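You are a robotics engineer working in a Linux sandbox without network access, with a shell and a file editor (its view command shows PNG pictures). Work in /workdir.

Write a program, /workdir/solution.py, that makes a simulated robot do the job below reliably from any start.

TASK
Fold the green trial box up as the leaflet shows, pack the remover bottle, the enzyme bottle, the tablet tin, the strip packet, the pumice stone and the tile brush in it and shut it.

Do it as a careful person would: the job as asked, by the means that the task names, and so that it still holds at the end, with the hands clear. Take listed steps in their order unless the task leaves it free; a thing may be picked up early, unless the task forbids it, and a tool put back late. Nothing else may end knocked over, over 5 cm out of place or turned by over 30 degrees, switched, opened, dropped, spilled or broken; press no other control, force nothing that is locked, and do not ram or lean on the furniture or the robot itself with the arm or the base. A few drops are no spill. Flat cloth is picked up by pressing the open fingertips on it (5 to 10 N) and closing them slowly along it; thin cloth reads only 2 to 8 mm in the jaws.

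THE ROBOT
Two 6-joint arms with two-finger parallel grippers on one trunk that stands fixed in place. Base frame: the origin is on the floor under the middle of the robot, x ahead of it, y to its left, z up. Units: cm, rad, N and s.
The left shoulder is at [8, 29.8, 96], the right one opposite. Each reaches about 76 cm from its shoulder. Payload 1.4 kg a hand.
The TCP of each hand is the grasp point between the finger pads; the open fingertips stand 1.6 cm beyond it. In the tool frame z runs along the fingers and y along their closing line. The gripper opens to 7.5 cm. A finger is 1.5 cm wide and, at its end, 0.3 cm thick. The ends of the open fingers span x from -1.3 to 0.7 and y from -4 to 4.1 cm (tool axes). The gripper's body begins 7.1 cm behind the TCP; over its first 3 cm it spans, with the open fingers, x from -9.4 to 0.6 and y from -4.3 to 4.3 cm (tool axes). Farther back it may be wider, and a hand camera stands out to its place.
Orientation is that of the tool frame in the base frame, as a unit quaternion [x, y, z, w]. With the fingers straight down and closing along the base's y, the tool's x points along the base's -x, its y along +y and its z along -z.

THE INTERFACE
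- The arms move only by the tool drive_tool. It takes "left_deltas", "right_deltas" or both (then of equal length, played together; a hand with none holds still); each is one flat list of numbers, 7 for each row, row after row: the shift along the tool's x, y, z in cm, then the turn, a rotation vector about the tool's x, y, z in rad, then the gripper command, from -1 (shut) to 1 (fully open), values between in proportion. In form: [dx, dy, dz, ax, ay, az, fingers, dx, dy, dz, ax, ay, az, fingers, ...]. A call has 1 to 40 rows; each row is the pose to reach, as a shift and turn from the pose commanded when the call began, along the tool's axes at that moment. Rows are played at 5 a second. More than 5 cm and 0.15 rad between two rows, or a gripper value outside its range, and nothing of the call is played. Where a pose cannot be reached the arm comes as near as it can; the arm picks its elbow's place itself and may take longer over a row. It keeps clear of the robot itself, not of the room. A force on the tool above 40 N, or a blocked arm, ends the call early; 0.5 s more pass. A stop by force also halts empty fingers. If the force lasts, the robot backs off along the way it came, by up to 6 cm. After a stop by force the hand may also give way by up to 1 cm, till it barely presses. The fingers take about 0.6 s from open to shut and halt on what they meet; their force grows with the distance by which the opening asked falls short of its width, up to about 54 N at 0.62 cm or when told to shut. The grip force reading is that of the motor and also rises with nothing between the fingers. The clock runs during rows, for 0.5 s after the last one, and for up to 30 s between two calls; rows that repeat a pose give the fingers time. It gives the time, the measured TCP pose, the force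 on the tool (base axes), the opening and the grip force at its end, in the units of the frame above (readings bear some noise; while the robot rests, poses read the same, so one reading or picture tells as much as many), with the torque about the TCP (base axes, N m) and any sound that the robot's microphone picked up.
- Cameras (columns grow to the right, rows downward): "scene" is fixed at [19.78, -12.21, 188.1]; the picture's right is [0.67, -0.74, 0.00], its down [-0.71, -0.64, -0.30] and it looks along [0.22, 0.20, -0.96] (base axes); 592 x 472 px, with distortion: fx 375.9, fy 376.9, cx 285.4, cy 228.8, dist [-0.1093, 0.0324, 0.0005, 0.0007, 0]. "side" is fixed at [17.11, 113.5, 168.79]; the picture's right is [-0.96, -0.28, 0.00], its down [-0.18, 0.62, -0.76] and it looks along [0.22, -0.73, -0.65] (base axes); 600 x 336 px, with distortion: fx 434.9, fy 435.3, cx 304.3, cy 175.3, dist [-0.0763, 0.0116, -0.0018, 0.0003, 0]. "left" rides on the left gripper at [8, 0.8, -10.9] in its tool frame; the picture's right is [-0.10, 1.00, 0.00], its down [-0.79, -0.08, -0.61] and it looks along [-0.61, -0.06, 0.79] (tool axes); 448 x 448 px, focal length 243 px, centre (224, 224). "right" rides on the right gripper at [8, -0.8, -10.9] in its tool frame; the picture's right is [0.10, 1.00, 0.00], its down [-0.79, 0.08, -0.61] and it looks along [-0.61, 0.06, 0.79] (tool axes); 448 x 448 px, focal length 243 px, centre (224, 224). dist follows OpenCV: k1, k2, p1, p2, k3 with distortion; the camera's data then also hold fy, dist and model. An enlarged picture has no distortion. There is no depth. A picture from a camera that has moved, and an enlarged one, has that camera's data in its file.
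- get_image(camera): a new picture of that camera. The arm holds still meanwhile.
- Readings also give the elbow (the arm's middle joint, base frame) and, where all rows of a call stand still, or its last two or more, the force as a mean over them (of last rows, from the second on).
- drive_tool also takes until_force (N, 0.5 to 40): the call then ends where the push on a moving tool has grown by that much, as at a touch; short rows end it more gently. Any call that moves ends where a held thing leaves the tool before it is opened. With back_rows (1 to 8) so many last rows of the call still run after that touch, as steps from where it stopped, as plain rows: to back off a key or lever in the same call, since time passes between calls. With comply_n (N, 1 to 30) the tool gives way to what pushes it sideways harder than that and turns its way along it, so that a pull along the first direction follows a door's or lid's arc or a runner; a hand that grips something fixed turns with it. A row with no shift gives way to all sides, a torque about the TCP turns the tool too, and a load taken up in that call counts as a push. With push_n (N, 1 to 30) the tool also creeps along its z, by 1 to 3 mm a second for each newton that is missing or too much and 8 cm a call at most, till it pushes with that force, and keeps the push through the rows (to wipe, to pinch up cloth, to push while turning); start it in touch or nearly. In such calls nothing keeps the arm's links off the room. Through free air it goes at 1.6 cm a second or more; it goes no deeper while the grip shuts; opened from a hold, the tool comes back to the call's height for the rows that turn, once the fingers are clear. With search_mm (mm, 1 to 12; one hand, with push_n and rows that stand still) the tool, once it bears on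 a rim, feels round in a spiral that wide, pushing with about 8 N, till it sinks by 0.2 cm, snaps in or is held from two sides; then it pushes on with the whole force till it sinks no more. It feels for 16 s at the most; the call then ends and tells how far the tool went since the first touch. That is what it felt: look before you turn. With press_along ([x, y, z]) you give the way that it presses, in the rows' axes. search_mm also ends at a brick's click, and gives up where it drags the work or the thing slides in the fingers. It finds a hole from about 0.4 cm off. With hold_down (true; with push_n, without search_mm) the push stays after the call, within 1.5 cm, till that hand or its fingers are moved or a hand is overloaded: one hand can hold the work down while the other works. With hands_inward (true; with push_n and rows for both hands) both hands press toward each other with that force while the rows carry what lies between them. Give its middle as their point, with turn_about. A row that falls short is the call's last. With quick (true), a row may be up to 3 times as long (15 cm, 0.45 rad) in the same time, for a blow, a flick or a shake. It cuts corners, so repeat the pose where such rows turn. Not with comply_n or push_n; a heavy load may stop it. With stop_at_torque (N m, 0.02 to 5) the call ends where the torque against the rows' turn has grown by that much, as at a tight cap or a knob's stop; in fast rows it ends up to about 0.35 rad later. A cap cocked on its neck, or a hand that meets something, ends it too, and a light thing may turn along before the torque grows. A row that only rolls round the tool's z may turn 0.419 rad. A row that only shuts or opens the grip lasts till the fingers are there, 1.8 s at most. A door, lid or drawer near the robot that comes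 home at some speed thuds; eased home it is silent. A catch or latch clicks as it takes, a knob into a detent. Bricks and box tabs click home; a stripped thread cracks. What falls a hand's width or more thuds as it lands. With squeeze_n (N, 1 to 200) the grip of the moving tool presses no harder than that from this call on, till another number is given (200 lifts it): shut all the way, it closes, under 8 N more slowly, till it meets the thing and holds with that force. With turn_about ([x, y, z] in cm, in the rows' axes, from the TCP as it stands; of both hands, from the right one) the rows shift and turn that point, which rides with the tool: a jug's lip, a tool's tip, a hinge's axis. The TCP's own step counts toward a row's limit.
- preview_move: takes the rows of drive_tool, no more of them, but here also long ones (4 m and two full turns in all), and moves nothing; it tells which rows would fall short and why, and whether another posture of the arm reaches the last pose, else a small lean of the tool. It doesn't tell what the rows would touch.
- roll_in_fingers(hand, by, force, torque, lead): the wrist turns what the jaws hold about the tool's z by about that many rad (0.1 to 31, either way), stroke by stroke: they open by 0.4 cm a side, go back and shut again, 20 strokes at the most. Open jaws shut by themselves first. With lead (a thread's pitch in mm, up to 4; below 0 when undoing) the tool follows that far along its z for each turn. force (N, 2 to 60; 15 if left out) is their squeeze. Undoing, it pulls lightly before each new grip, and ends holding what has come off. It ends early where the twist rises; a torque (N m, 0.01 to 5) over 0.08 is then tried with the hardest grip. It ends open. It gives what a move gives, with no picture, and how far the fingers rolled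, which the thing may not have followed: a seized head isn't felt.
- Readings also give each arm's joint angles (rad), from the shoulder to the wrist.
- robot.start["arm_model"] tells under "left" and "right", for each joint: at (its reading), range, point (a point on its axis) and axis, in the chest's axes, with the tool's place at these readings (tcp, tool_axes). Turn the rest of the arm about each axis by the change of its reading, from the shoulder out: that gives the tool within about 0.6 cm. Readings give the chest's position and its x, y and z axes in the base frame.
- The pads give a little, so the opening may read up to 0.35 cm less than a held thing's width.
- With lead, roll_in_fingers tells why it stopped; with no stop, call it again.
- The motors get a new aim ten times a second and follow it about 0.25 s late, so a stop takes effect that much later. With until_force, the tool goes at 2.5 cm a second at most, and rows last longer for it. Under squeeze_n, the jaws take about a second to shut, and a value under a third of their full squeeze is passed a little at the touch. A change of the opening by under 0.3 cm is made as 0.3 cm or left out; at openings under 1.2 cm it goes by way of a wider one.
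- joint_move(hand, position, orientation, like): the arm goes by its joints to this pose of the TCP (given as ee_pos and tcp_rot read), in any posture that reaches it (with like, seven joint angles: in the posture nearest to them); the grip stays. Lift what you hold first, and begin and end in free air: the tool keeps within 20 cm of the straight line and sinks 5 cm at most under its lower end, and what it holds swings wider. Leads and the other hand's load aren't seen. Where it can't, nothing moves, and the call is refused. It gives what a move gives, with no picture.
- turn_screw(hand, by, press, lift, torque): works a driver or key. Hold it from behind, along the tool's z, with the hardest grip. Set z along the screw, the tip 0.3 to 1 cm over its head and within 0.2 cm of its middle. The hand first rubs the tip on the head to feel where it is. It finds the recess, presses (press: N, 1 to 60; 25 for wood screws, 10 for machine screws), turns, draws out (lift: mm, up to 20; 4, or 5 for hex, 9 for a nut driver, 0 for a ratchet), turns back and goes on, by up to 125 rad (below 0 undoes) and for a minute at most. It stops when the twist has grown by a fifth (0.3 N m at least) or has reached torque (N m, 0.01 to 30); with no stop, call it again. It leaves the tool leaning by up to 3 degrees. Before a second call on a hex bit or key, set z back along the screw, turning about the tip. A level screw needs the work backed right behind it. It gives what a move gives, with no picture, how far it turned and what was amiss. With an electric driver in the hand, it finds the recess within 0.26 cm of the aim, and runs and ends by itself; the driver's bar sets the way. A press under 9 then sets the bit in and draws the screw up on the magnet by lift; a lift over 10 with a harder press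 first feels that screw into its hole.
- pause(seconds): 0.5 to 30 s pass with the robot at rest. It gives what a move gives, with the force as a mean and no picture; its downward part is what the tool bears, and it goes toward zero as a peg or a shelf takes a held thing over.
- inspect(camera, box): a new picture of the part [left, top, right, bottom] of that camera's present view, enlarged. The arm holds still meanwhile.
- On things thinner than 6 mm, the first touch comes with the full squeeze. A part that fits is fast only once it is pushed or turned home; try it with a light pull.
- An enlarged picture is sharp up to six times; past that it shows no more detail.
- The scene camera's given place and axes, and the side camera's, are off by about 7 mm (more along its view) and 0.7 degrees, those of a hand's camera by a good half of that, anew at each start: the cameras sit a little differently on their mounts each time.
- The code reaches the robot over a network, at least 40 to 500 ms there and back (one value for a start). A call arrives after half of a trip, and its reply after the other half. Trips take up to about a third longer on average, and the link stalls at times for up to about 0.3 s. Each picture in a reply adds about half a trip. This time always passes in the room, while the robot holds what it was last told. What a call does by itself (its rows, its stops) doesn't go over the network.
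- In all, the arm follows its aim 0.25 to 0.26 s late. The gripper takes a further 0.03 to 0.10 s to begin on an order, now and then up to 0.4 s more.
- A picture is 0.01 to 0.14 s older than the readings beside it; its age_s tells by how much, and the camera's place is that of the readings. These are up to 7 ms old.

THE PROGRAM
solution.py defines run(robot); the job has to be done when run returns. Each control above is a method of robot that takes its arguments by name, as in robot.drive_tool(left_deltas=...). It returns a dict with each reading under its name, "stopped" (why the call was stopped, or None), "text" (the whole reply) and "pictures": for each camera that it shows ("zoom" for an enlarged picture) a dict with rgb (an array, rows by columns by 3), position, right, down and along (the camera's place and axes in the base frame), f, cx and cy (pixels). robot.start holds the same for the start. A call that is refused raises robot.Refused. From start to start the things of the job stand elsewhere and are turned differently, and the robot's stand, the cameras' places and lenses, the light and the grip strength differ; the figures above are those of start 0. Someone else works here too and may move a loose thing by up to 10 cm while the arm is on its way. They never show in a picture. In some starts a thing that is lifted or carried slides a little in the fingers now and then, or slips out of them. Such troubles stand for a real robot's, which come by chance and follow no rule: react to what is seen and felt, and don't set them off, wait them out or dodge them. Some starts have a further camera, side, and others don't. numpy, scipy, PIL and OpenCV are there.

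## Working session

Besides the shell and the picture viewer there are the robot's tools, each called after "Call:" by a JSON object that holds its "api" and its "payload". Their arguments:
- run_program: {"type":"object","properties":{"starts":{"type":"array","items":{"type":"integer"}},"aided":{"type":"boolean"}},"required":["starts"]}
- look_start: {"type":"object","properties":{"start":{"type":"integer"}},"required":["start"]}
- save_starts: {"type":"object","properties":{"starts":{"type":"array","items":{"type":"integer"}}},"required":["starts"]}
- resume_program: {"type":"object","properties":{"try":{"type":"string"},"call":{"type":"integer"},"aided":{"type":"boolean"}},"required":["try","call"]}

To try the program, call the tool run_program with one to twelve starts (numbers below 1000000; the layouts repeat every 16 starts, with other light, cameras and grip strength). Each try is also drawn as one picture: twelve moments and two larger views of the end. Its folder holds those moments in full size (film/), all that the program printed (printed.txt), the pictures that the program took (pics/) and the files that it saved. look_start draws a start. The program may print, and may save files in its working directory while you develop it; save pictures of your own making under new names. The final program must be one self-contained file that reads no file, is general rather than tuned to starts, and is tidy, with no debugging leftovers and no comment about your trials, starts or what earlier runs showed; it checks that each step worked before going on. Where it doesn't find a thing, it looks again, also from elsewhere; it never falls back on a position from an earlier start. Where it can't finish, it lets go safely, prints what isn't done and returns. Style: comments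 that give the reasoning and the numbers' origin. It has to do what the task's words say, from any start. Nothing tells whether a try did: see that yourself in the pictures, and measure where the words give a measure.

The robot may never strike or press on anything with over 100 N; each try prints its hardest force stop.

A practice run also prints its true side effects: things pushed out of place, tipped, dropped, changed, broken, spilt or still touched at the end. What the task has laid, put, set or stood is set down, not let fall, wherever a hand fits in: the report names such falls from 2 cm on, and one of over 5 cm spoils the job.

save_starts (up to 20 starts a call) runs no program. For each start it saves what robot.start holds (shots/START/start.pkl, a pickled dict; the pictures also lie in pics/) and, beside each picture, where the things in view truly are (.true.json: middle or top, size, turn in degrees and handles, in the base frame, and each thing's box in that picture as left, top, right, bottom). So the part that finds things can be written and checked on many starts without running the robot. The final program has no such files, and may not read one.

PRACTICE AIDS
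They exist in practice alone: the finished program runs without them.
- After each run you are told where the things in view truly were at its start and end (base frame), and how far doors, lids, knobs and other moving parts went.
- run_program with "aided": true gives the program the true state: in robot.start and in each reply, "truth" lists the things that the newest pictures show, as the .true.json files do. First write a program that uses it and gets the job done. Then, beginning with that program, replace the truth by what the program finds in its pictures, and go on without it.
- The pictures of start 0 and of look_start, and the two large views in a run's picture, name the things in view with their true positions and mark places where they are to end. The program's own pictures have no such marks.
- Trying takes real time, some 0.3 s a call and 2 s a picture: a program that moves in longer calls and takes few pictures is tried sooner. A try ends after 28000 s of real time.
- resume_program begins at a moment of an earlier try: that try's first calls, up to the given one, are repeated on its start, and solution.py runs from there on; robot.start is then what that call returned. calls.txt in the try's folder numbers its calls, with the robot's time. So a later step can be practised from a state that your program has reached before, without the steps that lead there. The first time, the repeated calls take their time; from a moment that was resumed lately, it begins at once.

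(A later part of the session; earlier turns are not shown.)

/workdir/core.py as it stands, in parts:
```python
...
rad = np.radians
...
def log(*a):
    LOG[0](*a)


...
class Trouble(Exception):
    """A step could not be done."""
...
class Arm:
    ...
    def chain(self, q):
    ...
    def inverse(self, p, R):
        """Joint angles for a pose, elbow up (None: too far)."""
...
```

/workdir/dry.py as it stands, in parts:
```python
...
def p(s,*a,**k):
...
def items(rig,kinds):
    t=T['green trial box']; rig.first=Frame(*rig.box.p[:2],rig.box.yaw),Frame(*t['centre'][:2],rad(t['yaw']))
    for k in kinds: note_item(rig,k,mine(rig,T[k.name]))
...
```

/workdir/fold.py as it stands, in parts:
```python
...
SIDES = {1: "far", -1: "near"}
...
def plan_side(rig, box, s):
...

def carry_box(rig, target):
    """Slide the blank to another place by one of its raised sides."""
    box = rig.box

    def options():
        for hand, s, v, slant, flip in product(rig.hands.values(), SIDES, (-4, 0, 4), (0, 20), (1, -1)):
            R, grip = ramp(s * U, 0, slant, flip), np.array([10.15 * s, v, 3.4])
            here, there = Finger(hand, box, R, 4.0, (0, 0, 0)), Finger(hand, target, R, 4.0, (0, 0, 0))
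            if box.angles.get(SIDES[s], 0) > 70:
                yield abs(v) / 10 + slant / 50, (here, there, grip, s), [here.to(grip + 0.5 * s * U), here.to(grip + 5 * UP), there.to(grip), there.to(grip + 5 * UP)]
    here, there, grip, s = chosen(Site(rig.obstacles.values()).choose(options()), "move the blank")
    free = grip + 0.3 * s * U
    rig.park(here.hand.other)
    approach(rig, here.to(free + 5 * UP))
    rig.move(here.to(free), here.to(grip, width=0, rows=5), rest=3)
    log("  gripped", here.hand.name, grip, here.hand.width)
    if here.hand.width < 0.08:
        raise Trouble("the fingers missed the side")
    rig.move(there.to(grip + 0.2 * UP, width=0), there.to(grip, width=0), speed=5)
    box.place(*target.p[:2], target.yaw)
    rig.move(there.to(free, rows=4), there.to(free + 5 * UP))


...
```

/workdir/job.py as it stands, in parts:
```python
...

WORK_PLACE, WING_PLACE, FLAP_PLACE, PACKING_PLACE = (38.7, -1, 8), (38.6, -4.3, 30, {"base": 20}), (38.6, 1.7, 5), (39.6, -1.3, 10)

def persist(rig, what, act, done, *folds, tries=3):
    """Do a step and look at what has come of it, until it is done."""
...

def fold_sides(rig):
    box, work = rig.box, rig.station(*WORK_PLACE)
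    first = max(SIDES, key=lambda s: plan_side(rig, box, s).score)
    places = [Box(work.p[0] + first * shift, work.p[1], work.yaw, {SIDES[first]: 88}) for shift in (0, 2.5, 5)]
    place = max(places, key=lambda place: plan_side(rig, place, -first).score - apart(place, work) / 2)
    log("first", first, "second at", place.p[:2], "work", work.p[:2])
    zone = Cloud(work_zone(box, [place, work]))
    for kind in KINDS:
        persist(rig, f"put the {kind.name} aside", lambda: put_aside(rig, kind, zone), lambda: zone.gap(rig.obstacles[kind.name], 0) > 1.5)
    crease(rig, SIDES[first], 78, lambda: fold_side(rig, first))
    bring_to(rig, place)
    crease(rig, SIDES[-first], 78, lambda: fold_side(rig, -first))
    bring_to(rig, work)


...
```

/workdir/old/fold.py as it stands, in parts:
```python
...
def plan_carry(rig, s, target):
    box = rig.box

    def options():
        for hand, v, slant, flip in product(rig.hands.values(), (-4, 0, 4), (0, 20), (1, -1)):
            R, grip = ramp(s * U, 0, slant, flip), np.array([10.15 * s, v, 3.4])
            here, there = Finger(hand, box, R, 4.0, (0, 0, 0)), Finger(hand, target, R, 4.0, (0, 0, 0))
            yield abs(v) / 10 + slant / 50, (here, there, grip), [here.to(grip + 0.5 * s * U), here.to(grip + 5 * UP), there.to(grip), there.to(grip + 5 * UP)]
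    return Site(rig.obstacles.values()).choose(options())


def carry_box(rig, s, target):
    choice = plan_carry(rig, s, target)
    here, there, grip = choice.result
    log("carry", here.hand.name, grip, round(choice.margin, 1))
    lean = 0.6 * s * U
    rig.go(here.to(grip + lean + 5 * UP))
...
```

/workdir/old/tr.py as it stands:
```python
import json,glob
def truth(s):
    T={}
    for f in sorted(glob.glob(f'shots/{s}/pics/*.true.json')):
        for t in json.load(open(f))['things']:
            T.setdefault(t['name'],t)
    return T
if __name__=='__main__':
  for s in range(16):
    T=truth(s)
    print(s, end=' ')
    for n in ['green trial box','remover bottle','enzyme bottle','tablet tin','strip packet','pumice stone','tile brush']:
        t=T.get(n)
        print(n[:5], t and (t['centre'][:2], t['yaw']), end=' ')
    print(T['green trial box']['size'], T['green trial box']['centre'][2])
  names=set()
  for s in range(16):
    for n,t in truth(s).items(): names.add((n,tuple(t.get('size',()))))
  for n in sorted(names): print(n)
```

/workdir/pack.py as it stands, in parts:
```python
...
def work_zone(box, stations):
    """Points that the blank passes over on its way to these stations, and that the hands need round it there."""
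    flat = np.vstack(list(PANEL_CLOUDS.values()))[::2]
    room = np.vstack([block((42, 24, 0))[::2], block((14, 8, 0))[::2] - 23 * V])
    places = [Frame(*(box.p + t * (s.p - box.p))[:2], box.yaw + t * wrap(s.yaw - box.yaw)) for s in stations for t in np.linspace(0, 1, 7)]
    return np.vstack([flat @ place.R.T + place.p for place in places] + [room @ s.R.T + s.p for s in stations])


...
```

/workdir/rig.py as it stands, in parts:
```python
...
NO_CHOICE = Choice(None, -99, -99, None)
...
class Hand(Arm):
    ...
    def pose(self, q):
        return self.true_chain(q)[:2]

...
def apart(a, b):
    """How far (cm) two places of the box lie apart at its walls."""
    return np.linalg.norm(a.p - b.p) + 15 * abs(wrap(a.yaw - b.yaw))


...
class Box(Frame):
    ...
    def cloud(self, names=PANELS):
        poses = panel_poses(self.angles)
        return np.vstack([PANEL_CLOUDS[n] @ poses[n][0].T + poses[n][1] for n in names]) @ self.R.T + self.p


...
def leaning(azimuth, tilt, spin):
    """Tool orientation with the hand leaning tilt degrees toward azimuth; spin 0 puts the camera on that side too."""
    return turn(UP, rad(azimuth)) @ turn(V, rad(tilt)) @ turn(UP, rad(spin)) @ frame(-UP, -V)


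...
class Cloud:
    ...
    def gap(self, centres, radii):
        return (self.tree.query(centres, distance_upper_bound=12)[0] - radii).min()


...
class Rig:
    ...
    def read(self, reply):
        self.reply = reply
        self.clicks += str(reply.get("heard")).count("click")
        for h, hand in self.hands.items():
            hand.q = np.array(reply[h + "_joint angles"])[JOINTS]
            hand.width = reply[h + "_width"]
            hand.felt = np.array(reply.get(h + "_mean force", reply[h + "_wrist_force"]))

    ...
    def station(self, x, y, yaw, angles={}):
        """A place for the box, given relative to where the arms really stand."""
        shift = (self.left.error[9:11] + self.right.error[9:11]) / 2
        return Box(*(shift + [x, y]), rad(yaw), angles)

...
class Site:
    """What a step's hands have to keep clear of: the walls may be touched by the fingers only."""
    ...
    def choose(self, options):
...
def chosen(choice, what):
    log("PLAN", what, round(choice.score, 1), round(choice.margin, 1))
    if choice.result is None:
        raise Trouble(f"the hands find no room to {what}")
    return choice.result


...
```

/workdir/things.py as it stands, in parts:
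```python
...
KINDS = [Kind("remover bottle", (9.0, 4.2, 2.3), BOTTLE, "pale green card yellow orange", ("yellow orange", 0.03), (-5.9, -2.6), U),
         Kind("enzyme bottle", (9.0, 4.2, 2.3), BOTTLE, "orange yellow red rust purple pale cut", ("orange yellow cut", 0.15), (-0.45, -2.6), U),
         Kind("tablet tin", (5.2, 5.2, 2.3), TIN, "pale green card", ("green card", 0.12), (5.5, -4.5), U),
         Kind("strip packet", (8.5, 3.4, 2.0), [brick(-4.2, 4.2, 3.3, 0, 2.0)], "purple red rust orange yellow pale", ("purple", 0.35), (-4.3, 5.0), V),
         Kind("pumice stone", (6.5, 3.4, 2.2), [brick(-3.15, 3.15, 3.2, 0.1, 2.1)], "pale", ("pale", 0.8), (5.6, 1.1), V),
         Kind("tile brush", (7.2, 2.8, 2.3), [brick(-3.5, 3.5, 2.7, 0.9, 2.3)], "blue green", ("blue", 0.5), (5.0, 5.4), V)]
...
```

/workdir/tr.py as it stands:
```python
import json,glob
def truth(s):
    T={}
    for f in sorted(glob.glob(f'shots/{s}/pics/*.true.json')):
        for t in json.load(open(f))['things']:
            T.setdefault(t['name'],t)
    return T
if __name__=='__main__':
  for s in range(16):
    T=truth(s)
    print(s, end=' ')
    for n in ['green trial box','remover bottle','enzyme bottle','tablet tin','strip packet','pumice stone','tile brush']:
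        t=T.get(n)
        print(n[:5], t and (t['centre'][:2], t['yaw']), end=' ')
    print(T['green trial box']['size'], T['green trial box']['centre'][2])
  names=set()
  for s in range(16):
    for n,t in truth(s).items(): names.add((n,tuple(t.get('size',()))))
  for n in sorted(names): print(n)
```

```bash
cd /workdir && python3 - <<'E'
import re
s=open('rig.py').read()
s=s.replace('''        shift = (self.left.error[9:11] + self.right.error[9:11]) / 2
        return Box(*(shift + [x, y]), rad(yaw), angles)''','''        postures = [(hand, hand.inverse(np.array([40, 0, 77]), leaning(180, 0, 180))) for hand in self.hands.values()]
        shift = np.mean([hand.pose(q)[0] - hand.chain(q)[0] for hand, q in postures], 0)
        return Box(*(shift[:2] + [x, y]), rad(yaw), angles)''')
open('rig.py','w').write(s)
s=open('fold.py').read()
s=s.replace('''def carry_box(rig, target):
    """Slide the blank to another place by one of its raised sides."""
    box = rig.box

    def options():''','''def plan_carry(rig, box, target):
    def options():''')
s=s.replace('''    here, there, grip, s = chosen(Site(rig.obstacles.values()).choose(options()), "move the blank")
''','''    return Site(rig.obstacles.values()).choose(options())


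def carry_box(rig, target):
    """Slide the blank to another place by one of its raised sides."""
    box = rig.box
    here, there, grip, s = chosen(plan_carry(rig, box, target), "move the blank")
''')
open('fold.py','w').write(s)
s=open('job.py').read()
a=s.index('def fold_sides'); b=s.index('    for kind in KINDS:\n        persist(rig, f"put the')
s=s[:a]+'''def order_of_sides(rig, work):
    """Which side to raise where the blank lies, and where to take the blank for the other: each side can be reached only in some places."""
    box, cleared, options = rig.box, copy(rig), []
    cleared.obstacles = {"leaflet": rig.obstacles["leaflet"]}
    leaflet = Cloud(rig.obstacles["leaflet"])
    for first in SIDES:
        raised_one = Box(*box.p[:2], box.yaw, {SIDES[first]: 88})
        score = plan_side(cleared, box, first).score
        for shift, yaw in product((0, 2.5, 5), (0, 8, 16)) if score > NO_CHOICE.score else ():
            place = Box(work.p[0] + first * shift, work.p[1], work.yaw + rad(yaw), raised_one.angles)
            carrying = plan_carry(cleared, raised_one, place).score
            if carrying > NO_CHOICE.score and leaflet.gap(place.cloud(), 0) > 1.5:
                options.append((score + carrying + plan_side(cleared, place, -first).score - apart(place, work) / 3, first, place))
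    if not options:
        raise Trouble("neither side can be reached")
    log("order", [(round(o[0], 1), o[1]) for o in options])
    return max(options, key=lambda option: option[0])[1:]


def fold_sides(rig):
    box, work = rig.box, rig.station(*WORK_PLACE)
    first, place = order_of_sides(rig, work)
    log("first", first, "second at", place.p[:2], round(np.degrees(place.yaw)), "work", work.p[:2])
    zone = Cloud(work_zone(box, [box, place, work]))
'''+s[b:]
s=s.replace('(38.7, -1, 8), (38.6, -4.3, 30, {"base": 20}), (38.6, 1.7, 5), (39.6, -1.3, 10)','(39.3, 0, 5), (39.1, -4.4, 30, {"base": 20}), (39.1, 1.6, 5), (40.1, -1.4, 10)')
open('job.py','w').write(s)
E
python3 -c "
from core import *
from rig import *
print(leaning(180,0,180).round(2))"
(for i in 0 1 2 3 4 5 6 7; do python3 dry.py $i; done > /tmp/d1.txt 2>&1 &
for i in 8 9 10 11 12 13 14 15; do python3 dry.py $i; done > /tmp/d2.txt 2>&1; wait); cat /tmp/d1.txt /tmp/d2.txt | cut -c1-220
```

```text
[[ 1. -0.  0.]
 [-0. -1.  0.]
 [ 0.  0. -1.]]
0 . . side:-5.7/1.9 . . . . . . side:-3.1/0.9 . . over:-2.4/0.6 . . . . . . . tin:-6.0/0.6 . . brush:-17.5/-1.0 . . 35s
    first -1 second at [37.21 -0.67] 5 work [37.21 -0.67]
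    aside enzyme bottle [ 38.82 -22.79] [ 38.5 -36. ]
    aside pumice stone [29.79 33.54] [44.5 48. ]
1 . . . side:-5.0/1.6 . . . . . . side:-3.4/0.7 . . over:-2.5/0.6 . . . . . . . . . . . . . 49s
    first -1 second at [40.3   1.12] 5 work [40.3   1.12]
    aside tablet tin [ 59.11 -19.28] [ 59. -27.]
    aside strip packet [56.8  29.03] [41. 45.]
    aside tile brush [60.38 18.02] [59. 30.]
2 . . . side:-4.1/2.1 . side:-8.1/1.8 . . . . . side:-3.2/0.6 . . over:-2.5/0.6 . . . . . . . . . . . . . 34s
    first 1 second at [40.01  0.85] 21 work [40.01  0.85]
    aside remover bottle [ 31.04 -32.5 ] [ 29. -36.]
    aside tablet tin [ 49.76 -27.16] [ 50. -33.]
    aside pumice stone [43.03 30.66] [53. 39.]
3 . . . side:-7.5/1.8 . . . . . side:-3.2/0.9 . . over:-2.4/0.6 . . . . . bottl:-2.2/0.5 . . . . . . . 38s
    first 1 second at [39.98  0.29] 21 work [39.98  0.29]
    aside tile brush [47.03 37.61] [50. 39.]
4 . . . side:-4.2/1.9 . side:-8.5/1.8 . . . . . side:-3.2/0.9 side:-2.4/0.9 . over:-2.5/0.6 . . . . . . . . . . . . . 31s
    first 1 second at [38.58 -1.08] 21 work [38.58 -1.08]
    aside remover bottle [ 25.22 -17.17] [ 26. -36.]
    aside enzyme bottle [ 34.67 -29.35] [ 41. -36.]
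    aside tablet tin [ 45.41 -24.42] [ 53. -33.]
5 . . side:-4.8/1.6 . . . . . . side:-3.2/0.9 side:-2.5/0.8 . over:-2.4/0.6 . . . . . . . . packe:-3.6/0.4 . . . . 27s
    first -1 second at [38.2  -0.34] 5 work [38.2  -0.34]
    aside remover bottle [ 33.48 -32.87] [ 32.5 -36. ]
    aside tablet tin [ 48.61 -18.9 ] [ 47.5 -33. ]
6  9s
    FAILED 1 neither side can be reached ['fold_sides:61', 'order_of_sides:54']
7 . . . side:-4.2/1.6 . side:-7.1/1.8 . . . . . side:-3.2/0.9 . . over:-2.4/0.6 . . . . . . . . . . . . . 29s
    first 1 second at [41.8  0. ] 21 work [39.3  0. ]
    aside enzyme bottle [ 50.49 -18.14] [ 50. -33.]
    aside tablet tin [ 39.47 -27.41] [ 38. -36.]
    aside tile brush [43.06 38.28] [50. 39.]
8 . . side:-4.8/1.6 . . . . . . side:-3.1/0.9 side:-2.3/0.9 . over:-2.4/0.6 . . . . . . . . . . . . . 38s
    first -1 second at [39.68  0.26] 5 work [39.68  0.26]
    aside remover bottle [ 32.62 -27.83] [ 30. -30.]
    aside enzyme bottle [ 46.43 -31.01] [ 45. -36.]
9 . . side:-5.1/1.8 . . . . . . side:-3.2/0.9 . . over:-2.4/0.6 . . . . . . . . . stone:-3.7/0.8 . . . . 47s
    first -1 second at [39.3  0. ] 5 work [39.3  0. ]
    aside remover bottle [ 33.84 -29.51] [ 28.5 -33. ]
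    aside tile brush [62.33  1.47] [ 58.5 -27. ]
10 . . . . side:-7.0/1.8 . . . . . side:-3.2/0.9 . . over:-2.5/0.6 . . . . . bottl:-9.4/-0.2 . . . . . . . 35s
    first 1 second at [42.71  0.48] 21 work [40.21  0.48]
    aside enzyme bottle [ 29.61 -32.18] [ 29. -39.]
    aside tile brush [49.76 33.89] [50. 39.]
    DRY tight right -0.2 52.7 ['move', 'pick_up', 'transfer']
11 . . side:-4.7/1.6 . . . . . . side:-3.2/0.6 . . over:-2.5/0.6 . . . . . . . . . . . . . 36s
    first -1 second at [38.43  1.1 ] 5 work [38.43  1.1 ]
    aside remover bottle [ 36.4 -21.1] [ 35. -36.]
    aside tablet tin [ 64.6  -20.74] [ 56. -42.]
12 . side:-4.7/1.5 . . . . . . side:-3.2/0.0 . . over:-2.4/0.6 . . . . . . . . . . . . . 38s
    first -1 second at [40.7  -1.56] 5 work [40.7  -1.56]
    aside strip packet [37.07 32.18] [36. 42.]
13 . side:-5.4/1.5 . . . . . . side:-3.1/0.9 . . over:-2.4/0.6 . . . . . . . . . . . . . 33s
    first -1 second at [39.83  1.7 ] 5 work [39.83  1.7 ]
    aside tablet tin [ 53.02 -24.84] [ 53. -30.]
14 . . . . side:-7.1/1.8 . . . . . side:-3.2/0.9 . . over:-2.4/0.6 . . . . . . . . . . . . . 37s
    first 1 second at [41.8  0. ] 21 work [39.3  0. ]
    aside enzyme bottle [ 41.35 -30.69] [ 44. -36.]
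    aside tablet tin [ 51.87 -20.21] [ 41. -45.]
15 . . side:-4.8/1.4 . . . . . . side:-3.2/0.9 . . over:-2.5/0.6 . . . . . . . . . . . . . . 26s
    first -1 second at [37.75  2.37] 5 work [37.75  2.37]
    aside enzyme bottle [ 57.19 -35.09] [ 49. -39.]
    aside strip packet [37.14 40.41] [37. 45.]
```

```bash
cd /workdir && sed -i 's/leaning(180, 0, 180)/leaning(180, 0, 0)/' rig.py && cat /tmp/dry/6/log.txt | cut -c1-200; cat > /tmp/s6.py <<'E'
import sys,os; sys.path.insert(0,'/workdir'); os.chdir('/tmp')
import pickle,glob
from tr import truth
from job import *
np.set_printoptions(precision=1,suppress=True,linewidth=200)
for N in range(16):
    os.chdir('/workdir'); T=truth(N); t=T['green trial box']
    l=[v for k,v in T.items() if 'leaflet' in k]
    print(N,np.array(t['centre'][:2]),round(t['yaw']),[(np.array(a['centre']),round(a['yaw'])) for a in l], [l for l in open(f'/tmp/dry/{N}/log.txt') if l.startswith('room')][0][:90].strip())
E
python3 /tmp/s6.py
```

```text
began 12:23:43
STEP == stage 0 @0 t0 12:23
blank [29.86 -1.23] 14.9 199 [0.83 1.  ]
room [(np.float32(1.51), array([53. ,  2.5]), np.float64(15.0)), (np.float32(1.3), array([53.,  2.]), np.float64(19.0))]
STEP == stage 1 @9 t0 12:23
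FAILED 1 neither side can be reached ['fold_sides:61', 'order_of_sides:54']
took 9 s, cpu 9 calls,real,robot: {'drive_tool': [1.0, 0.0, 0.0], 'get_image': [4.0, 0.0, 0.0], 'inspect': [4.0, 0.0, 0.0]}
0 [41.   8.8] -27 [] room [(np.float32(1.7), array([67.5, 14. ]), np.float64(23.0)), (np.float32(1.7), array([6
1 [38.1  4.5] 36 [] room [(np.float32(1.7), array([68. ,  7.5]), np.float64(20.0)), (np.float32(1.66), array([
2 [29.5 -1.6] 12 [] room [(np.float32(1.68), array([63., 11.]), np.float64(14.5)), (np.float32(1.8), array([63
3 [34.7 -4.8] 27 [] room [(np.float32(1.11), array([62. , 10.5]), np.float64(19.0)), (np.float32(1.65), array(
4 [29.5  9.7] -3 [] room [(np.float32(1.61), array([55.5,  9.5]), np.float64(13.5)), (np.float32(1.41), array(
5 [45.1 10.2] -12 [] room [(np.float32(1.67), array([73.5, 19. ]), np.float64(23.5)), (np.float32(1.62), array(
6 [29.6 -2.5] 15 [] room [(np.float32(1.51), array([53. ,  2.5]), np.float64(15.0)), (np.float32(1.3), array([
7 [31.2  6.2] 20 [] room [(np.float32(1.7), array([62., 17.]), np.float64(16.0)), (np.float32(1.71), array([62
8 [43.6  6.9] 26 [] room [(np.float32(1.51), array([64. , -4.5]), np.float64(24.0)), (np.float32(0.61), array(
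9 [40.4 -6.6] 9 [] room [(np.float32(1.67), array([72. , -4.5]), np.float64(24.5)), (np.float32(1.73), array(
10 [35.3 -3.2] -3 [] room [(np.float32(1.26), array([ 87.5, -12.5]), np.float64(16.5)), (np.float32(0.79), arra
11 [52.8  3.5] 22 [] room [(np.float32(1.58), array([75.5, 12.5]), np.float64(29.0)), (np.float32(1.55), array(
12 [46.5 -9.5] 30 [] room [(np.float32(1.72), array([ 69. , -20.5]), np.float64(24.5)), (np.float32(1.75), arra
13 [40.9  2.8] -32 [] room [(np.float32(1.52), array([67.5, 10. ]), np.float64(19.5)), (np.float32(1.52), array(
14 [28.8 -0.6] 8 [] room [(np.float32(1.3), array([58.5,  7. ]), np.float64(19.5)), (np.float32(1.6), array([5
15 [46.2 -7.6] 36 [] room [(np.float32(1.61), array([68. , -8.5]), np.float64(28.0)), (np.float32(1.68), array(
```

```bash
cd /workdir && python3 - <<'E'
s=open('rig.py').read()
s=s.replace('''        return Box(*(shift[:2] + [x, y]), rad(yaw), angles)''','''        leaflet = self.obstacles["leaflet"]
        foot = leaflet[np.abs(leaflet[:, 1]) < 15, 0].min(initial=99)
        return Box(min(x + shift[0], foot - 14.5), y + shift[1], rad(yaw), angles)''')
open('rig.py','w').write(s)
s=open('job.py').read()
s=s.replace("product((0, 2.5, 5), (0, 8, 16))","product((-2.5, 0, 2.5, 5), (0, 8, 16))")
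open('job.py','w').write(s)
E
(python3 dry.py 6 & python3 dry.py 0; wait); grep -h order /tmp/dry/6/log.txt /tmp/dry/0/log.txt | cut -c1-400
```

```text
6 . . side:-4.6/1.4 . side:-13.1/0.4 . ear:-5.8/0.4 ear:-6.3/0.3 . . side:-5.7/0.1 . . over:-2.6/0.6 . . . . . bottl:-2.2/0.9 . . . . . . . 23s
    first 1 second at [38.08  1.86] 13 work [38.08  1.86]
    aside tablet tin [ 47.92 -22.56] [ 56. -30.]
    aside pumice stone [37.03 37.46] [38. 45.]
    DRY tight left -0.5 1.7 ['move', 'fold_side', '<lambda>']
0 . . side:-5.7/1.9 . . . . . . . . . over:-2.4/0.6 . . . . . . . tin:-6.0/0.6 . . brush:-17.5/-1.0 . . 31s
    first -1 second at [37.18 -0.32] 5 work [37.18 -0.32]
    aside enzyme bottle [ 38.82 -22.79] [ 44.5 -33. ]
    aside pumice stone [29.79 33.54] [44.5 48. ]
order [(np.float64(-104.5), 1), (np.float64(-36.2), 1), (np.float64(-22.8), 1), (np.float64(-25.5), 1), (np.float64(-18.9), 1)]
order [(np.float64(-103.2), 1), (np.float64(-103.9), 1), (np.float64(-104.6), 1), (np.float64(-102.3), 1), (np.float64(-103.0), 1), (np.float64(-104.1), 1), (np.float64(-103.6), 1), (np.float64(-10.9), -1), (np.float64(-10.5), -1), (np.float64(-11.5), -1), (np.float64(-9.0), -1), (np.float64(-9.8), -1), (np.float64(-10.8), -1), (np.float64(-10.0), -1), (np.float64(-10.8), -1), (np.float64(-11.7), 
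```

Call:
{"api": "run_program", "payload": {"starts": [10,0,6,11,13], "aided": true}}

```text
start 10: the program ran to its end; ended at 383 s after 166 calls; force stops 0; side effects: none; picture: runs/061_start10/film.png
truly, at the start (base frame, cm): green trial box middle [35.3, -3.2, 74.1], turned -3.0 degrees; remover bottle middle [20.6, -25.1, 75.1], turned 98.0 degrees; green trial box inside top [35.3, -3.0, 74.3], turned -3.0 degrees; enzyme bottle middle [29.5, -32.4, 75.1], turned 48.0 degrees; tablet tin middle [58.4, -28.1, 75.1], turned 80.0 degrees; strip packet middle [35.9, 50.6, 75.0], turned 174.0 degrees; pumice stone middle [30.2, 43.3, 75.1], turned 57.0 degrees; tile brush middle [49.2, 33.8, 75.1], turned 117.0 degrees; green trial box front wall middle [34.6, -15.0, 74.1], turned to -0.0 degrees (shut 90.0, open 0.0); green trial box wall top middle [34.4, -18.0, 74.1], turned to -0.0 degrees (shut 90.0, open 0.0); green trial box left front ear middle [21.8, -14.1, 74.1], turned to -0.0 degrees (shut 90.0, open 0.0); green trial box inner wall middle [34.3, -20.9, 74.1], turned to -0.0 degrees (shut 90.0, open 0.0); green trial box left side middle [22.5, -2.4, 74.1], turned to 0.0 degrees (shut 90.0, open 0.0); green trial box right front ear middle [47.4, -15.6, 74.1], turned to -0.0 degrees (shut 90.0, open 0.0); green trial box right side middle [48.1, -3.9, 74.1], turned to 0.0 degrees (shut 90.0, open 0.0); green trial box back wall middle [36.0, 8.6, 74.1], turned to -0.0 degrees (shut 90.0, open 0.0)
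truly, at the end (base frame, cm): green trial box middle [25.5, -4.9, 74.2], turned 13.0 degrees; remover bottle middle [18.1, -26.6, 75.1], turned 112.0 degrees; green trial box inside top [25.4, -4.8, 74.3], turned 13.0 degrees; enzyme bottle middle [29.5, -39.5, 75.1], turned 50.0 degrees; tablet tin middle [58.6, -37.1, 75.2], turned 83.0 degrees; strip packet middle [35.9, 50.6, 75.0], turned 174.0 degrees; pumice stone middle [30.2, 43.3, 75.1], turned 57.0 degrees; tile brush middle [50.2, 38.4, 75.1], turned 116.0 degrees; green trial box lid flap middle [18.1, 28.2, 74.2], turned to 0.0 degrees (shut 90.0, open 0.0); green trial box inner wall middle [29.4, -22.3, 74.2], turned to 0.1 degrees (shut 90.0, open 0.0); green trial box wall top middle [28.7, -19.4, 74.1], turned to 0.1 degrees (shut 90.0, open 0.0); green trial box right lid wing middle [31.9, 20.5, 74.2], turned to 0.1 degrees (shut 90.0, open 0.0); green trial box left front ear middle [15.6, -19.2, 74.2], turned to 1.1 degrees (shut 90.0, open 0.0); green trial box front wall middle [28.1, -16.5, 74.2], turned to -0.1 degrees (shut 90.0, open 0.0); green trial box lid middle [20.4, 17.6, 74.2], turned to -0.0 degrees (shut 90.0, open 0.0); green trial box right front ear middle [40.5, -13.6, 74.2], turned to 0.0 degrees (shut 90.0, open 0.0)
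truly, parts that move: green trial box front wall turns from 90 (shut) to 0 (open) degrees: -0 at the start, -0.1 to -0 on the way, -0.1 at the end; green trial box wall top turns from 90 (shut) to 0 (open) degrees: -0 at the start, -0 to 0.1 on the way, 0.1 at the end; green trial box left front ear turns from 90 (shut) to 0 (open) degrees: -0 at the start, -0 to 1.1 on the way, 1.1 at the end; green trial box inner wall turns from 90 (shut) to 0 (open) degrees: -0 at the start, -0 to 0.1 on the way, 0.1 at the end; green trial box left side turns from 90 (shut) to 0 (open) degrees: 0 at the start, -0.1 to 0 on the way, -0.1 at the end; green trial box right front ear turns from 90 (shut) to 0 (open) degrees: -0 at the start, -0 to 0.1 on the way, 0 at the end; green trial box right side turns from 90 (shut) to 0 (open) degrees: 0 at the start, -0.1 to 3.5 on the way, 0 at the end; green trial box back wall turns from 90 (shut) to 0 (open) degrees: -0 at the start, -1.6 to -0 on the way, 0 at the end

start 0: the program ran to its end; ended at 821 s after 318 calls; force stops 0; side effects: none; picture: runs/061_start0/film.png
truly, at the start (base frame, cm): green trial box middle [41.0, 8.8, 74.1], turned -27.0 degrees; remover bottle middle [63.2, -25.5, 75.1], turned 8.0 degrees; green trial box inside top [41.0, 8.9, 74.3], turned -27.0 degrees; enzyme bottle middle [40.5, -22.9, 75.1], turned 1.0 degrees; tablet tin middle [70.9, -14.8, 75.1], turned -27.0 degrees; strip packet middle [32.8, 47.5, 75.0], turned 59.0 degrees; pumice stone middle [30.7, 33.3, 75.1], turned 21.0 degrees; tile brush middle [71.2, 42.6, 75.1], turned 166.0 degrees; green trial box left back ear middle [35.0, 25.1, 74.1], turned to 0.0 degrees (shut 90.0, open 0.0); green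 trial box left lid wing middle [41.3, 35.0, 74.1], turned to 0.0 degrees (shut 90.0, open 0.0); green trial box left side middle [29.6, 14.7, 74.1], turned to 0.0 degrees (shut 90.0, open 0.0); green trial box back wall middle [46.4, 19.3, 74.1], turned to -0.0 degrees (shut 90.0, open 0.0); green trial box lid middle [51.6, 29.3, 74.1], turned to 0.0 degrees (shut 90.0, open 0.0); green trial box left front ear middle [24.2, 4.2, 74.1], turned to -0.0 degrees (shut 90.0, open 0.0); green trial box lid flap middle [56.6, 38.9, 74.1], turned to 0.0 degrees (shut 90.0, open 0.0); green trial box right back ear middle [57.7, 13.3, 74.1], turned to 0.0 degrees (shut 90.0, open 0.0)
truly, at the end (base frame, cm): green trial box middle [39.8, -0.5, 74.2], turned 4.0 degrees; remover bottle middle [63.2, -25.5, 75.1], turned 8.0 degrees; green trial box inside top [39.8, -0.3, 74.3], turned 4.0 degrees; enzyme bottle middle [45.1, -33.2, 75.1], turned 3.0 degrees; tablet tin middle [70.9, -14.8, 75.1], turned -27.0 degrees; strip packet middle [32.8, 47.5, 75.0], turned 59.0 degrees; pumice stone middle [44.9, 47.7, 75.1], turned 22.0 degrees; tile brush middle [71.2, 42.6, 75.1], turned 166.0 degrees; green trial box lid flap middle [37.5, 33.4, 74.2], turned to 0.0 degrees (shut 90.0, open 0.0); green trial box left lid wing middle [26.4, 22.1, 74.2], turned to 0.1 degrees (shut 90.0, open 0.0); green trial box lid middle [38.2, 22.6, 74.1], turned to 0.0 degrees (shut 90.0, open 0.0); green trial box right lid wing middle [49.9, 23.7, 74.2], turned to 0.1 degrees (shut 90.0, open 0.0)
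truly, parts that move: green trial box left back ear turns from 90 (shut) to 0 (open) degrees: 0 at the start, -63.5 to 151.2 on the way, 85.1 at the end; green trial box left lid wing turns from 90 (shut) to 0 (open) degrees: 0 at the start, 0 to 0.1 on the way, 0.1 at the end; green trial box left side turns from 90 (shut) to 0 (open) degrees: 0 at the start, 0 to 156.3 on the way, 90.2 at the end; green trial box back wall turns from 90 (shut) to 0 (open) degrees: -0 at the start, -0.2 to 4.3 on the way, -0 at the end; green trial box lid turns from 90 (shut) to 0 (open) degrees: 0 at the start, -0.1 to 0.3 on the way, 0 at the end; green trial box left front ear turns from 90 (shut) to 0 (open) degrees: -0 at the start, -63.5 to 152 on the way, 89.6 at the end; green trial box lid flap turns from 90 (shut) to 0 (open) degrees: 0 at the start, 0 to 0 on the way, 0 at the end; green trial box right back ear turns from 90 (shut) to 0 (open) degrees: 0 at the start, -61.1 to 151.5 on the way, 85.4 at the end

start 6: the program ran to its end; ended at 614 s after 260 calls; force stops 1, the hardest at 54 N; side effects: none; picture: runs/061_start6/film.png
truly, at the start (base frame, cm): green trial box middle [29.6, -2.5, 74.1], turned 15.0 degrees; remover bottle middle [23.9, -31.9, 75.1], turned -79.0 degrees; green trial box inside top [29.6, -2.4, 74.3], turned 15.0 degrees; enzyme bottle middle [42.5, -34.0, 75.1], turned -1.0 degrees; tablet tin middle [47.7, -23.8, 75.1], turned 89.0 degrees; strip packet middle [27.2, 53.5, 75.0], turned 70.0 degrees; pumice stone middle [36.7, 36.2, 75.1], turned 140.0 degrees; tile brush middle [58.3, 35.4, 75.1], turned 143.0 degrees; green trial box front wall middle [32.7, -13.9, 74.1], turned to -0.0 degrees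 (shut 90.0, open 0.0); green trial box wall top middle [33.5, -16.8, 74.1], turned to -0.0 degrees (shut 90.0, open 0.0); green trial box inner wall middle [34.3, -19.7, 74.1], turned to -0.0 degrees (shut 90.0, open 0.0); green trial box right side middle [42.0, 0.8, 74.1], turned to 0.0 degrees (shut 90.0, open 0.0); green trial box right front ear middle [45.1, -10.5, 74.1], turned to -0.0 degrees (shut 90.0, open 0.0); green trial box left side middle [17.3, -5.9, 74.1], turned to 0.0 degrees (shut 90.0, open 0.0); green trial box left front ear middle [20.3, -17.2, 74.1], turned to -0.0 degrees (shut 90.0, open 0.0); green trial box back wall middle [26.6, 8.9, 74.1], turned to -0.0 degrees (shut 90.0, open 0.0)
truly, at the end (base frame, cm): green trial box middle [41.4, -9.7, 74.2], turned 6.0 degrees; remover bottle middle [23.9, -31.9, 75.1], turned -79.0 degrees; green trial box inside top [41.4, -9.5, 74.3], turned 6.0 degrees; enzyme bottle middle [42.5, -34.0, 75.1], turned -1.0 degrees; tablet tin middle [55.7, -25.2, 75.2], turned 100.0 degrees; strip packet middle [27.2, 53.5, 75.0], turned 70.0 degrees; pumice stone middle [38.8, 41.0, 75.1], turned 133.0 degrees; tile brush middle [58.3, 35.4, 75.1], turned 143.0 degrees; green trial box left front ear middle [31.3, -22.3, 76.8], turned to -28.1 degrees (shut 90.0, open 0.0); green trial box lid flap middle [37.8, 24.1, 74.2], turned to 0.0 degrees (shut 90.0, open 0.0); green trial box inner wall middle [43.3, -27.4, 74.2], turned to -0.0 degrees (shut 90.0, open 0.0); green trial box wall top middle [43.0, -24.4, 74.2], turned to 0.9 degrees (shut 90.0, open 0.0); green trial box front wall middle [42.7, -21.5, 74.2], turned to -0.0 degrees (shut 90.0, open 0.0)
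truly, parts that move: green trial box front wall turns from 90 (shut) to 0 (open) degrees: -0 at the start, -1.3 to 0.2 on the way, -0 at the end; green trial box wall top turns from 90 (shut) to 0 (open) degrees: -0 at the start, -0 to 1.5 on the way, 0.9 at the end; green trial box inner wall turns from 90 (shut) to 0 (open) degrees: -0 at the start, -0 to -0 on the way, -0 at the end; green trial box right side turns from 90 (shut) to 0 (open) degrees: 0 at the start, 0 to 156.9 on the way, 81.5 at the end; green trial box right front ear turns from 90 (shut) to 0 (open) degrees: -0 at the start, -65.7 to -0 on the way, -4.9 at the end; green trial box left side turns from 90 (shut) to 0 (open) degrees: 0 at the start, 0 to 153.5 on the way, 91.6 at the end; green trial box left front ear turns from 90 (shut) to 0 (open) degrees: -0 at the start, -54.2 to -0 on the way, -28.1 at the end; green trial box back wall turns from 90 (shut) to 0 (open) degrees: -0 at the start, -0.2 to 0.5 on the way, 0 at the end

start 11: the program ran to its end; ended at 437 s after 170 calls; force stops 1, the hardest at 40 N; side effects: none; picture: runs/061_start11/film.png
truly, at the start (base frame, cm): green trial box middle [52.8, 3.5, 74.1], turned 22.0 degrees; remover bottle middle [36.5, -21.3, 75.1], turned 127.0 degrees; green trial box inside top [52.7, 3.6, 74.3], turned 22.0 degrees; enzyme bottle middle [50.0, -33.0, 75.1], turned 62.0 degrees; tablet tin middle [64.7, -21.1, 75.1], turned 88.0 degrees; strip packet middle [54.2, 55.2, 75.0], turned -159.0 degrees; pumice stone middle [42.2, 53.1, 75.1], turned 152.0 degrees; tile brush middle [64.5, 31.3, 75.1], turned -6.0 degrees; green trial box lid flap middle [40.0, 34.9, 74.1], turned to 0.0 degrees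 (shut 90.0, open 0.0); green trial box left lid wing middle [33.0, 20.8, 74.1], turned to 0.0 degrees (shut 90.0, open 0.0); green trial box lid middle [44.0, 24.9, 74.1], turned to 0.0 degrees (shut 90.0, open 0.0); green trial box left front ear middle [45.4, -12.2, 74.1], turned to -0.0 degrees (shut 90.0, open 0.0); green trial box right lid wing middle [54.8, 29.7, 74.1], turned to 0.0 degrees (shut 90.0, open 0.0)
truly, at the end (base frame, cm): green trial box middle [60.5, 9.6, 74.1], turned 35.0 degrees; remover bottle middle [35.7, -36.2, 75.1], turned 128.0 degrees; green trial box inside top [60.4, 9.8, 74.3], turned 35.0 degrees; enzyme bottle middle [50.0, -33.0, 75.1], turned 62.0 degrees; tablet tin middle [58.9, -35.4, 75.2], turned 26.0 degrees; strip packet middle [54.2, 55.2, 75.0], turned -159.0 degrees; pumice stone middle [42.2, 53.1, 75.1], turned 152.0 degrees; tile brush middle [64.5, 31.3, 75.1], turned -6.0 degrees; green trial box lid flap middle [41.2, 37.6, 74.2], turned to 0.0 degrees (shut 90.0, open 0.0); green trial box left lid wing middle [37.5, 22.3, 74.2], turned to 0.0 degrees (shut 90.0, open 0.0); green trial box lid middle [47.4, 28.7, 74.2], turned to -0.0 degrees (shut 90.0, open 0.0); green trial box right lid wing middle [56.9, 35.7, 74.2], turned to 0.6 degrees (shut 90.0, open 0.0)
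truly, parts that move: green trial box lid flap turns from 90 (shut) to 0 (open) degrees: 0 at the start, 0 to 0 on the way, 0 at the end; green trial box left lid wing turns from 90 (shut) to 0 (open) degrees: 0 at the start, 0 to 0 on the way, 0 at the end; green trial box lid turns from 90 (shut) to 0 (open) degrees: 0 at the start, -0.1 to 0 on the way, -0 at the end; green trial box left front ear turns from 90 (shut) to 0 (open) degrees: -0 at the start, -0 to -0 on the way, 0 at the end; green trial box right lid wing turns from 90 (shut) to 0 (open) degrees: 0 at the start, 0 to 0.6 on the way, 0.6 at the end; green trial box back wall turns from 90 (shut) to 0 (open) degrees: -0 at the start, -0 to 0.1 on the way, 0 at the end; green trial box right back ear turns from 90 (shut) to 0 (open) degrees: 0 at the start, 0 to 0.7 on the way, 0.7 at the end; green trial box left back ear turns from 90 (shut) to 0 (open) degrees: 0 at the start, 0 to 0.1 on the way, 0.1 at the end

start 13: the program ran to its end; ended at 1166 s after 489 calls; force stops 1, the hardest at 40 N; side effects: none; picture: runs/061_start13/film.png
truly, at the start (base frame, cm): green trial box middle [40.9, 2.8, 74.1], turned -32.0 degrees; remover bottle middle [37.8, -36.7, 75.1], turned -162.0 degrees; green trial box inside top [41.0, 2.9, 74.3], turned -32.0 degrees; enzyme bottle middle [25.2, -30.9, 75.1], turned 87.0 degrees; tablet tin middle [52.7, -25.4, 75.1], turned -133.0 degrees; strip packet middle [28.5, 47.2, 75.0], turned 28.0 degrees; pumice stone middle [44.9, 44.3, 75.1], turned 53.0 degrees; tile brush middle [64.4, 44.6, 75.1], turned 0.0 degrees; green trial box wall top middle [33.0, -9.7, 74.1], turned to -0.0 degrees (shut 90.0, open 0.0); green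 trial box front wall middle [34.6, -7.2, 74.1], turned to -0.0 degrees (shut 90.0, open 0.0); green trial box inner wall middle [31.4, -12.2, 74.1], turned to -0.0 degrees (shut 90.0, open 0.0); green trial box left front ear middle [23.8, -0.3, 74.1], turned to -0.0 degrees (shut 90.0, open 0.0); green trial box right front ear middle [45.4, -14.0, 74.1], turned to -0.0 degrees (shut 90.0, open 0.0); green trial box left side middle [30.1, 9.6, 74.1], turned to 0.0 degrees (shut 90.0, open 0.0); green trial box right side middle [51.7, -4.1, 74.1], turned to 0.0 degrees (shut 90.0, open 0.0); green trial box back wall middle [47.3, 12.7, 74.1], turned to -0.0 degrees (shut 90.0, open 0.0)
truly, at the end (base frame, cm): green trial box middle [40.2, -1.1, 74.1], turned 10.0 degrees; remover bottle middle [34.9, -4.8, 75.4], turned -80.0 degrees; green trial box inside top [40.1, -0.9, 74.3], turned 10.0 degrees; enzyme bottle middle [40.3, -4.0, 75.4], turned 99.0 degrees; tablet tin middle [46.4, -4.9, 75.4], turned -133.0 degrees; strip packet middle [35.1, 3.6, 75.3], turned 9.0 degrees; pumice stone middle [45.5, 0.9, 75.4], turned 9.0 degrees; tile brush middle [64.4, 44.6, 75.1], turned 0.0 degrees; green trial box lid flap middle [35.1, 28.5, 84.9], turned to 68.4 degrees (shut 90.0, open 0.0); green trial box left lid wing middle [26.7, 18.5, 81.5], turned to 83.1 degrees (shut 90.0, open 0.0); green trial box lid middle [36.4, 20.6, 79.5], turned to -1.4 degrees (shut 90.0, open 0.0); green trial box right lid wing middle [46.3, 21.9, 81.5], turned to 83.7 degrees (shut 90.0, open 0.0)
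truly, parts that move: green trial box wall top turns from 90 (shut) to 0 (open) degrees: -0 at the start, -0 to 82.3 on the way, 81.8 at the end; green trial box front wall turns from 90 (shut) to 0 (open) degrees: -0 at the start, -0.5 to 90.5 on the way, 89.5 at the end; green trial box inner wall turns from 90 (shut) to 0 (open) degrees: -0 at the start, -0 to 104.7 on the way, 97.3 at the end; green trial box left front ear turns from 90 (shut) to 0 (open) degrees: -0 at the start, -67.6 to 152.7 on the way, 89.6 at the end; green trial box right front ear turns from 90 (shut) to 0 (open) degrees: -0 at the start, -72.7 to 155.2 on the way, 89.9 at the end; green trial box left side turns from 90 (shut) to 0 (open) degrees: 0 at the start, 0 to 157.6 on the way, 90 at the end; green trial box right side turns from 90 (shut) to 0 (open) degrees: 0 at the start, 0 to 159.2 on the way, 88.7 at the end; green trial box back wall turns from 90 (shut) to 0 (open) degrees: -0 at the start, -0.2 to 81.3 on the way, 23.3 at the end
```

```bash
cd /workdir; cut -c1-230 runs/061_start10/log.txt
```

```text
began 12:28:58
STEP == stage 0 @0 t0 12:28
blank [35.   -2.49] -3.3 228 [1. 1.]
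room [(np.float32(1.52), array([ 87. , -11.5]), np.float64(16.0)), (np.float32(1.34), array([87. , 29.5]), np.float64(21.5))]
CAL left 1.0 [0.99 1.   1.   1.   1.   1.   1.   0.99 1.   1.   1.   1.  ] [  5.65  23.92   6.74  31.    10.37  32.25  -2.83 -17.43  -0.24   0.95   0.66  -0.28   0.75  -0.32  -0.83  -0.99  -4.11  -2.83]
  observe 0 ['scene'] 172 [1.] [0.07 0.1 ] [] [-0.02  0.  ] 0.0
  [35 t62] est [34.99 -2.49] -3.3 {} err [0. 0. 0.] TRUE 
CAL right 1.0 [1. 1. 1. 1. 1. 1. 1. 1. 1. 1. 1. 1.] [  2.69  22.32  -0.43  10.5   -9.52  16.25  -2.45 -22.75   0.08   0.26   0.4   -0.36  -0.03   0.1    0.11  -8.51   3.77   3.  ]
  observe 0 ['scene'] 172 [1.] [0.07 0.1 ] [] [-0.01 -0.  ] 0.0
  [61 t117] est [34.98 -2.49] -3.3 {} err [-0.01 -0.    0.  ] TRUE 
  seen scene remover bottle 0.88 [ 20.26 -24.56] 98
  seen scene enzyme bottle 0.76 [ 29.06 -31.85] 50
  seen scene tablet tin 0.25 [71.56 24.07] 0
  seen scene strip packet 0.89 [35.6  51.48] -6
  seen scene pumice stone 0.97 [29.86 44.06] -124
  seen scene tile brush 0.92 [48.65 34.42] -63
  seen scene tablet tin 0.95 [ 58.1 -27.6] 0
STEP == stage 1 @63 t117 12:32
order [(np.float64(-29.3), 1), (np.float64(-19.5), 1), (np.float64(-15.4), 1), (np.float64(-15.1), 1), (np.float64(-14.3), 1), (np.float64(-13.4), 1), (np.float64(-14.3), 1), (np.float64(-13.9), 1), (np.float64(-13.2), 1), (np.flo
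first 1 second at [41.77  0.77] 21 work [39.27  0.77]
STEP put the enzyme bottle aside @63 t117 12:32
aside enzyme bottle [ 29.06 -31.85] [ 29. -39.]
PLAN take the enzyme bottle 0.0 2.0
grasp right [ 0.  0. -1.] [0.  0.  0.7]
  item enzyme bottle 0.88 [ 0.15 -0.2 ] -1
  [65] item err [ 0.03 -0.34] 1 z 75.1 tilt 0 in box [ -4.26 -29.46]
  took 4.16 [ 0.03  0.06 -0.43] [ 0.21 -0.21 -0.  ]
  set 4.16 [-0.07  0.2  -0.46] [ 0.13 -0.37 -0.  ] [-0.21  1.16  4.2 ]
  item enzyme bottle 0.88 [ 0.29 -0.22] 0
  [73] item err [ 0.11 -0.37] 0 z 75.1 tilt 0 in box [ -3.89 -36.55]
  observe 0 ['scene'] 172 [1.] [0.07 0.1 ] [] [-0. -0.] -0.0
  [74 t160] est [34.98 -2.49] -3.3 {} err [-0.01 -0.   -0.02] TRUE 
STEP put the tile brush aside @74 t160 12:33
aside tile brush [48.65 34.42] [50. 39.]
PLAN take the tile brush 0.0 6.1
grasp left [ 0.  0. -1.] [0.  0.  0.7]
  item tile brush 0.93 [0.2  0.35] 0
  [77] item err [-0.03  0.03] 0 z 75.1 tilt 0 in box [11.94 37.69]
  took 2.75 [-0.11 -0.02 -0.35] [-0.01  0.2  -0.  ]
  set 2.74 [-0.02 -0.07 -0.05] [ 0.02  0.3  -0.  ] [-0.33 -0.82  5.23]
  item tile brush 0.94 [-0.01  0.21] 1
  [85] item err [ 0.03 -0.11] 2 z 75.1 tilt 0 in box [12.69 42.33]
  observe 0 ['scene', 'left'] 154 [1. 1.] [0.07 0.06] [] [0.05 0.04] -0.2
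  [87 t187] est [35.03 -2.46] -3.5 {} err [ 0.04  0.03 -0.24] TRUE 
STEP fold the far @87 t187 12:34
PLAN raise the far side -3.4 1.9
side left [10.15  7.    0.  ] [-0.21  0.74 -0.64] [-0.23 -0.67 -0.71]
  hold right [-2. -2.  0.] [-0.18 -0.47 -0.1 ] [-6.75 -1.14 23.46]
  observe 0 ['scene', 'left'] 172 [1.   0.98] [0.06 0.08] [] [0.07 0.01] 0.2
  [92 t201] est [35.1  -2.45] -3.3 {} err [0.11 0.05 0.01] TRUE 
   # 93 ['the left forearm leant on something, up to 10 N:']
  down [ 0.76 -0.4   1.39] level 1.0
   # 94 ['the left forearm leant on something, up to 13 N:']
STOP stopped in row 4 (left hand): the arm was blocked; the commanded pose is now the measured one [] [('left', array([-2.3,  0.5, -0.2]), np.float64(8.4), np.float64(10.1)), ('right', array([-2.2, -2. ,  6.9]), np.float64(8.4), n
Trouble while trying to fold the far: stopped in row 4 (left hand): the arm was blocked; the commanded pose is now the measured one
TROUBLE stopped in row 4 (left hand): the arm was blocked; the commanded pose is now the measured one
realign [-5. -7.  7. 12. -1.  2.]
  observe 0 ['scene'] 170 [1.] [0.09 0.09] [2.59] [-0.13 -0.04] -0.1
  [100 t223] est [34.97 -2.49] -3.4 {'far': 2} err [-0.02  0.   -0.11] TRUE 
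STEP fold the far @100 t223 12:35
PLAN raise the far side -3.4 1.9
side left [10.15  7.    0.  ] [-0.21  0.74 -0.64] [-0.23 -0.67 -0.71]
  hold right [-2. -2.  0.] [0.21 0.62 0.73] [-0.04  0.06  0.55]
  observe 0 ['scene', 'left'] 176 [1.   0.98] [0.06 0.09] [] [0.11 0.03] 0.1
  [105 t238] est [35.08 -2.46] -3.3 {} err [0.09 0.04 0.01] TRUE 
   # 106 ['the left forearm leant on something, up to 8 N:']
  down [ 0.55 -0.19  0.54] level 1.0
   # 107 ['the left forearm leant on something, up to 11 N:']
  [108] pried: 
   # 109 ['the left forearm leant on something, up to 14 N:']
    sweep 163 more 0.0 [-2.45  0.83  0.74] [ 2.3 -0.4 -0.4]
  overbent 11 181 [-6.36  2.69 -2.44] [0.6  0.17 0.44]
  [112] overbent: 
  observe 0 ['scene', 'left', 'right'] 217 [1.   0.99 1.  ] [0.06 0.07] [24.05] [-1.4  -0.04] -0.3
  [117 t263] est [33.68 -2.49] -3.5 {'far': 1} err [ 0.1  -0.    0.76] TRUE 
STEP fold the far @117 t263 12:36
PLAN raise the far side -3.5 1.9
side left [10.15  7.    0.  ] [-0.21  0.74 -0.64] [-0.23 -0.67 -0.71]
  hold right [-2. -2.  0.] [0.25 0.45 0.92] [-0.01 -0.17  0.77]
  observe 0 ['scene', 'left'] 170 [1.   0.97] [0.07 0.09] [] [ 0.02 -0.05] -0.0
  [122 t272] est [33.7  -2.54] -3.6 {} err [ 0.12 -0.05  0.73] TRUE 
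  down [-0.22  0.2   0.  ] level -0.43
  [125] pried: 
    sweep 163 more 0.0 [-2.1   0.92  0.64] [ 2.1 -1.2 -2.1]
  overbent 11 177 [-4.91  2.15 -1.83] [3.7  0.78 4.88]
  [129] overbent: 
  observe 0 ['scene', 'left', 'right'] 228 [0.03 0.08 0.07] [0.47 0.89] [14.51] [-1.49 10.93] -24.1
  observe 1 ['scene', 'left', 'right', 'side'] 362 [0.13 0.31 0.25 0.05] [0.08 0.28] [58.33] [-2.5   3.18] -0.7
  observe 2 ['scene', 'left', 'right', 'side', 'right'] 407 [0.13 0.31 0.2  0.02 0.18] [0.07 0.2 ] [57.29] [-2.35  3.69] -1.8
  observe 3 ['scene', 'side'] 181 [0.79 0.75] [0.22 0.11] [27.83] [-5.87 -0.64] 15.6
  [141 t320] VISBAD ['pose'] [27.83 -3.18] 12.1 {'far': 59} err [ 1.36 -0.04  3.34] TRUE 
Trouble while trying to fold the far: the box can't be made out
TROUBLE the box can't be made out
  observe 0 ['scene'] 118 [0.89] [0.16 0.11] [13.27] [0.42 0.  ] 1.4
  [143 t324] est [26.9  -3.34] 10.1 {'far': 37} err [ 0.41 -0.06  1.41] TRUE 
STEP fold the far @143 t324 12:38
PLAN raise the far side -5.7 1.3
side left [10.15  7.    0.  ] [-0.15  0.87 -0.48] [-0.27 -0.5  -0.82]
  hold right [-2. -6.  0.] [3.71 1.13 1.46] [0.23 0.3  0.77]
  observe 0 ['scene', 'left'] 108 [0.81 0.45] [0.1  0.14] [] [-0.11  0.41] -0.3
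  observe 1 ['scene', 'left', 'side'] 157 [0.79 0.43 1.  ] [0.08 0.1 ] [] [-0.07  0.09] -0.3
  [149 t342] est [26.83 -3.25] 9.8 {} err [0.35 0.04 1.11] TRUE 
  down [-0.02  0.26  0.  ] level -0.29
    sweep 87 more 0.0 [-0.02  0.49 -0.37] [ 1.8 -0.9 -0.8]
    sweep 121 more -2.0 [-0.25  0.41  0.42] [ 1.4 -0.4 -0.7]
    sweep 147 more -2.0 [-0.75  0.79  0.49] [ 0.9 -0.7 -0.9]
  overbent 11 177 [-3.79  3.04 -1.87] [2.59 1.19 5.63]
  [156] overbent: 
  observe 0 ['scene', 'left', 'right'] 305 [0.   0.37 0.27] [0.11 0.38] [77.37] [2.44 7.34] -1.2
  observe 1 ['scene', 'left', 'right', 'side'] 224 [1.   0.99 1.   1.  ] [0.07 0.08] [17.88] [-1.45 -0.92] 3.0
  [162 t362] est [25.38 -4.17] 12.8 {'far': -1} err [ 0.19 -0.08  0.14] TRUE 
FAILED 1 couldn't fold the far ['fold_sides:66', 'crease:26', 'persist:22']
took 670 s, cpu 51 calls,real,robot: {'drive_tool': [92.0, 499.0, 382.0], 'get_image': [49.0, 62.0, 0.0], 'inspect': [24.0, 51.0, 0.0], 'joint_move': [1.0, 2.0, 1.0]}
```

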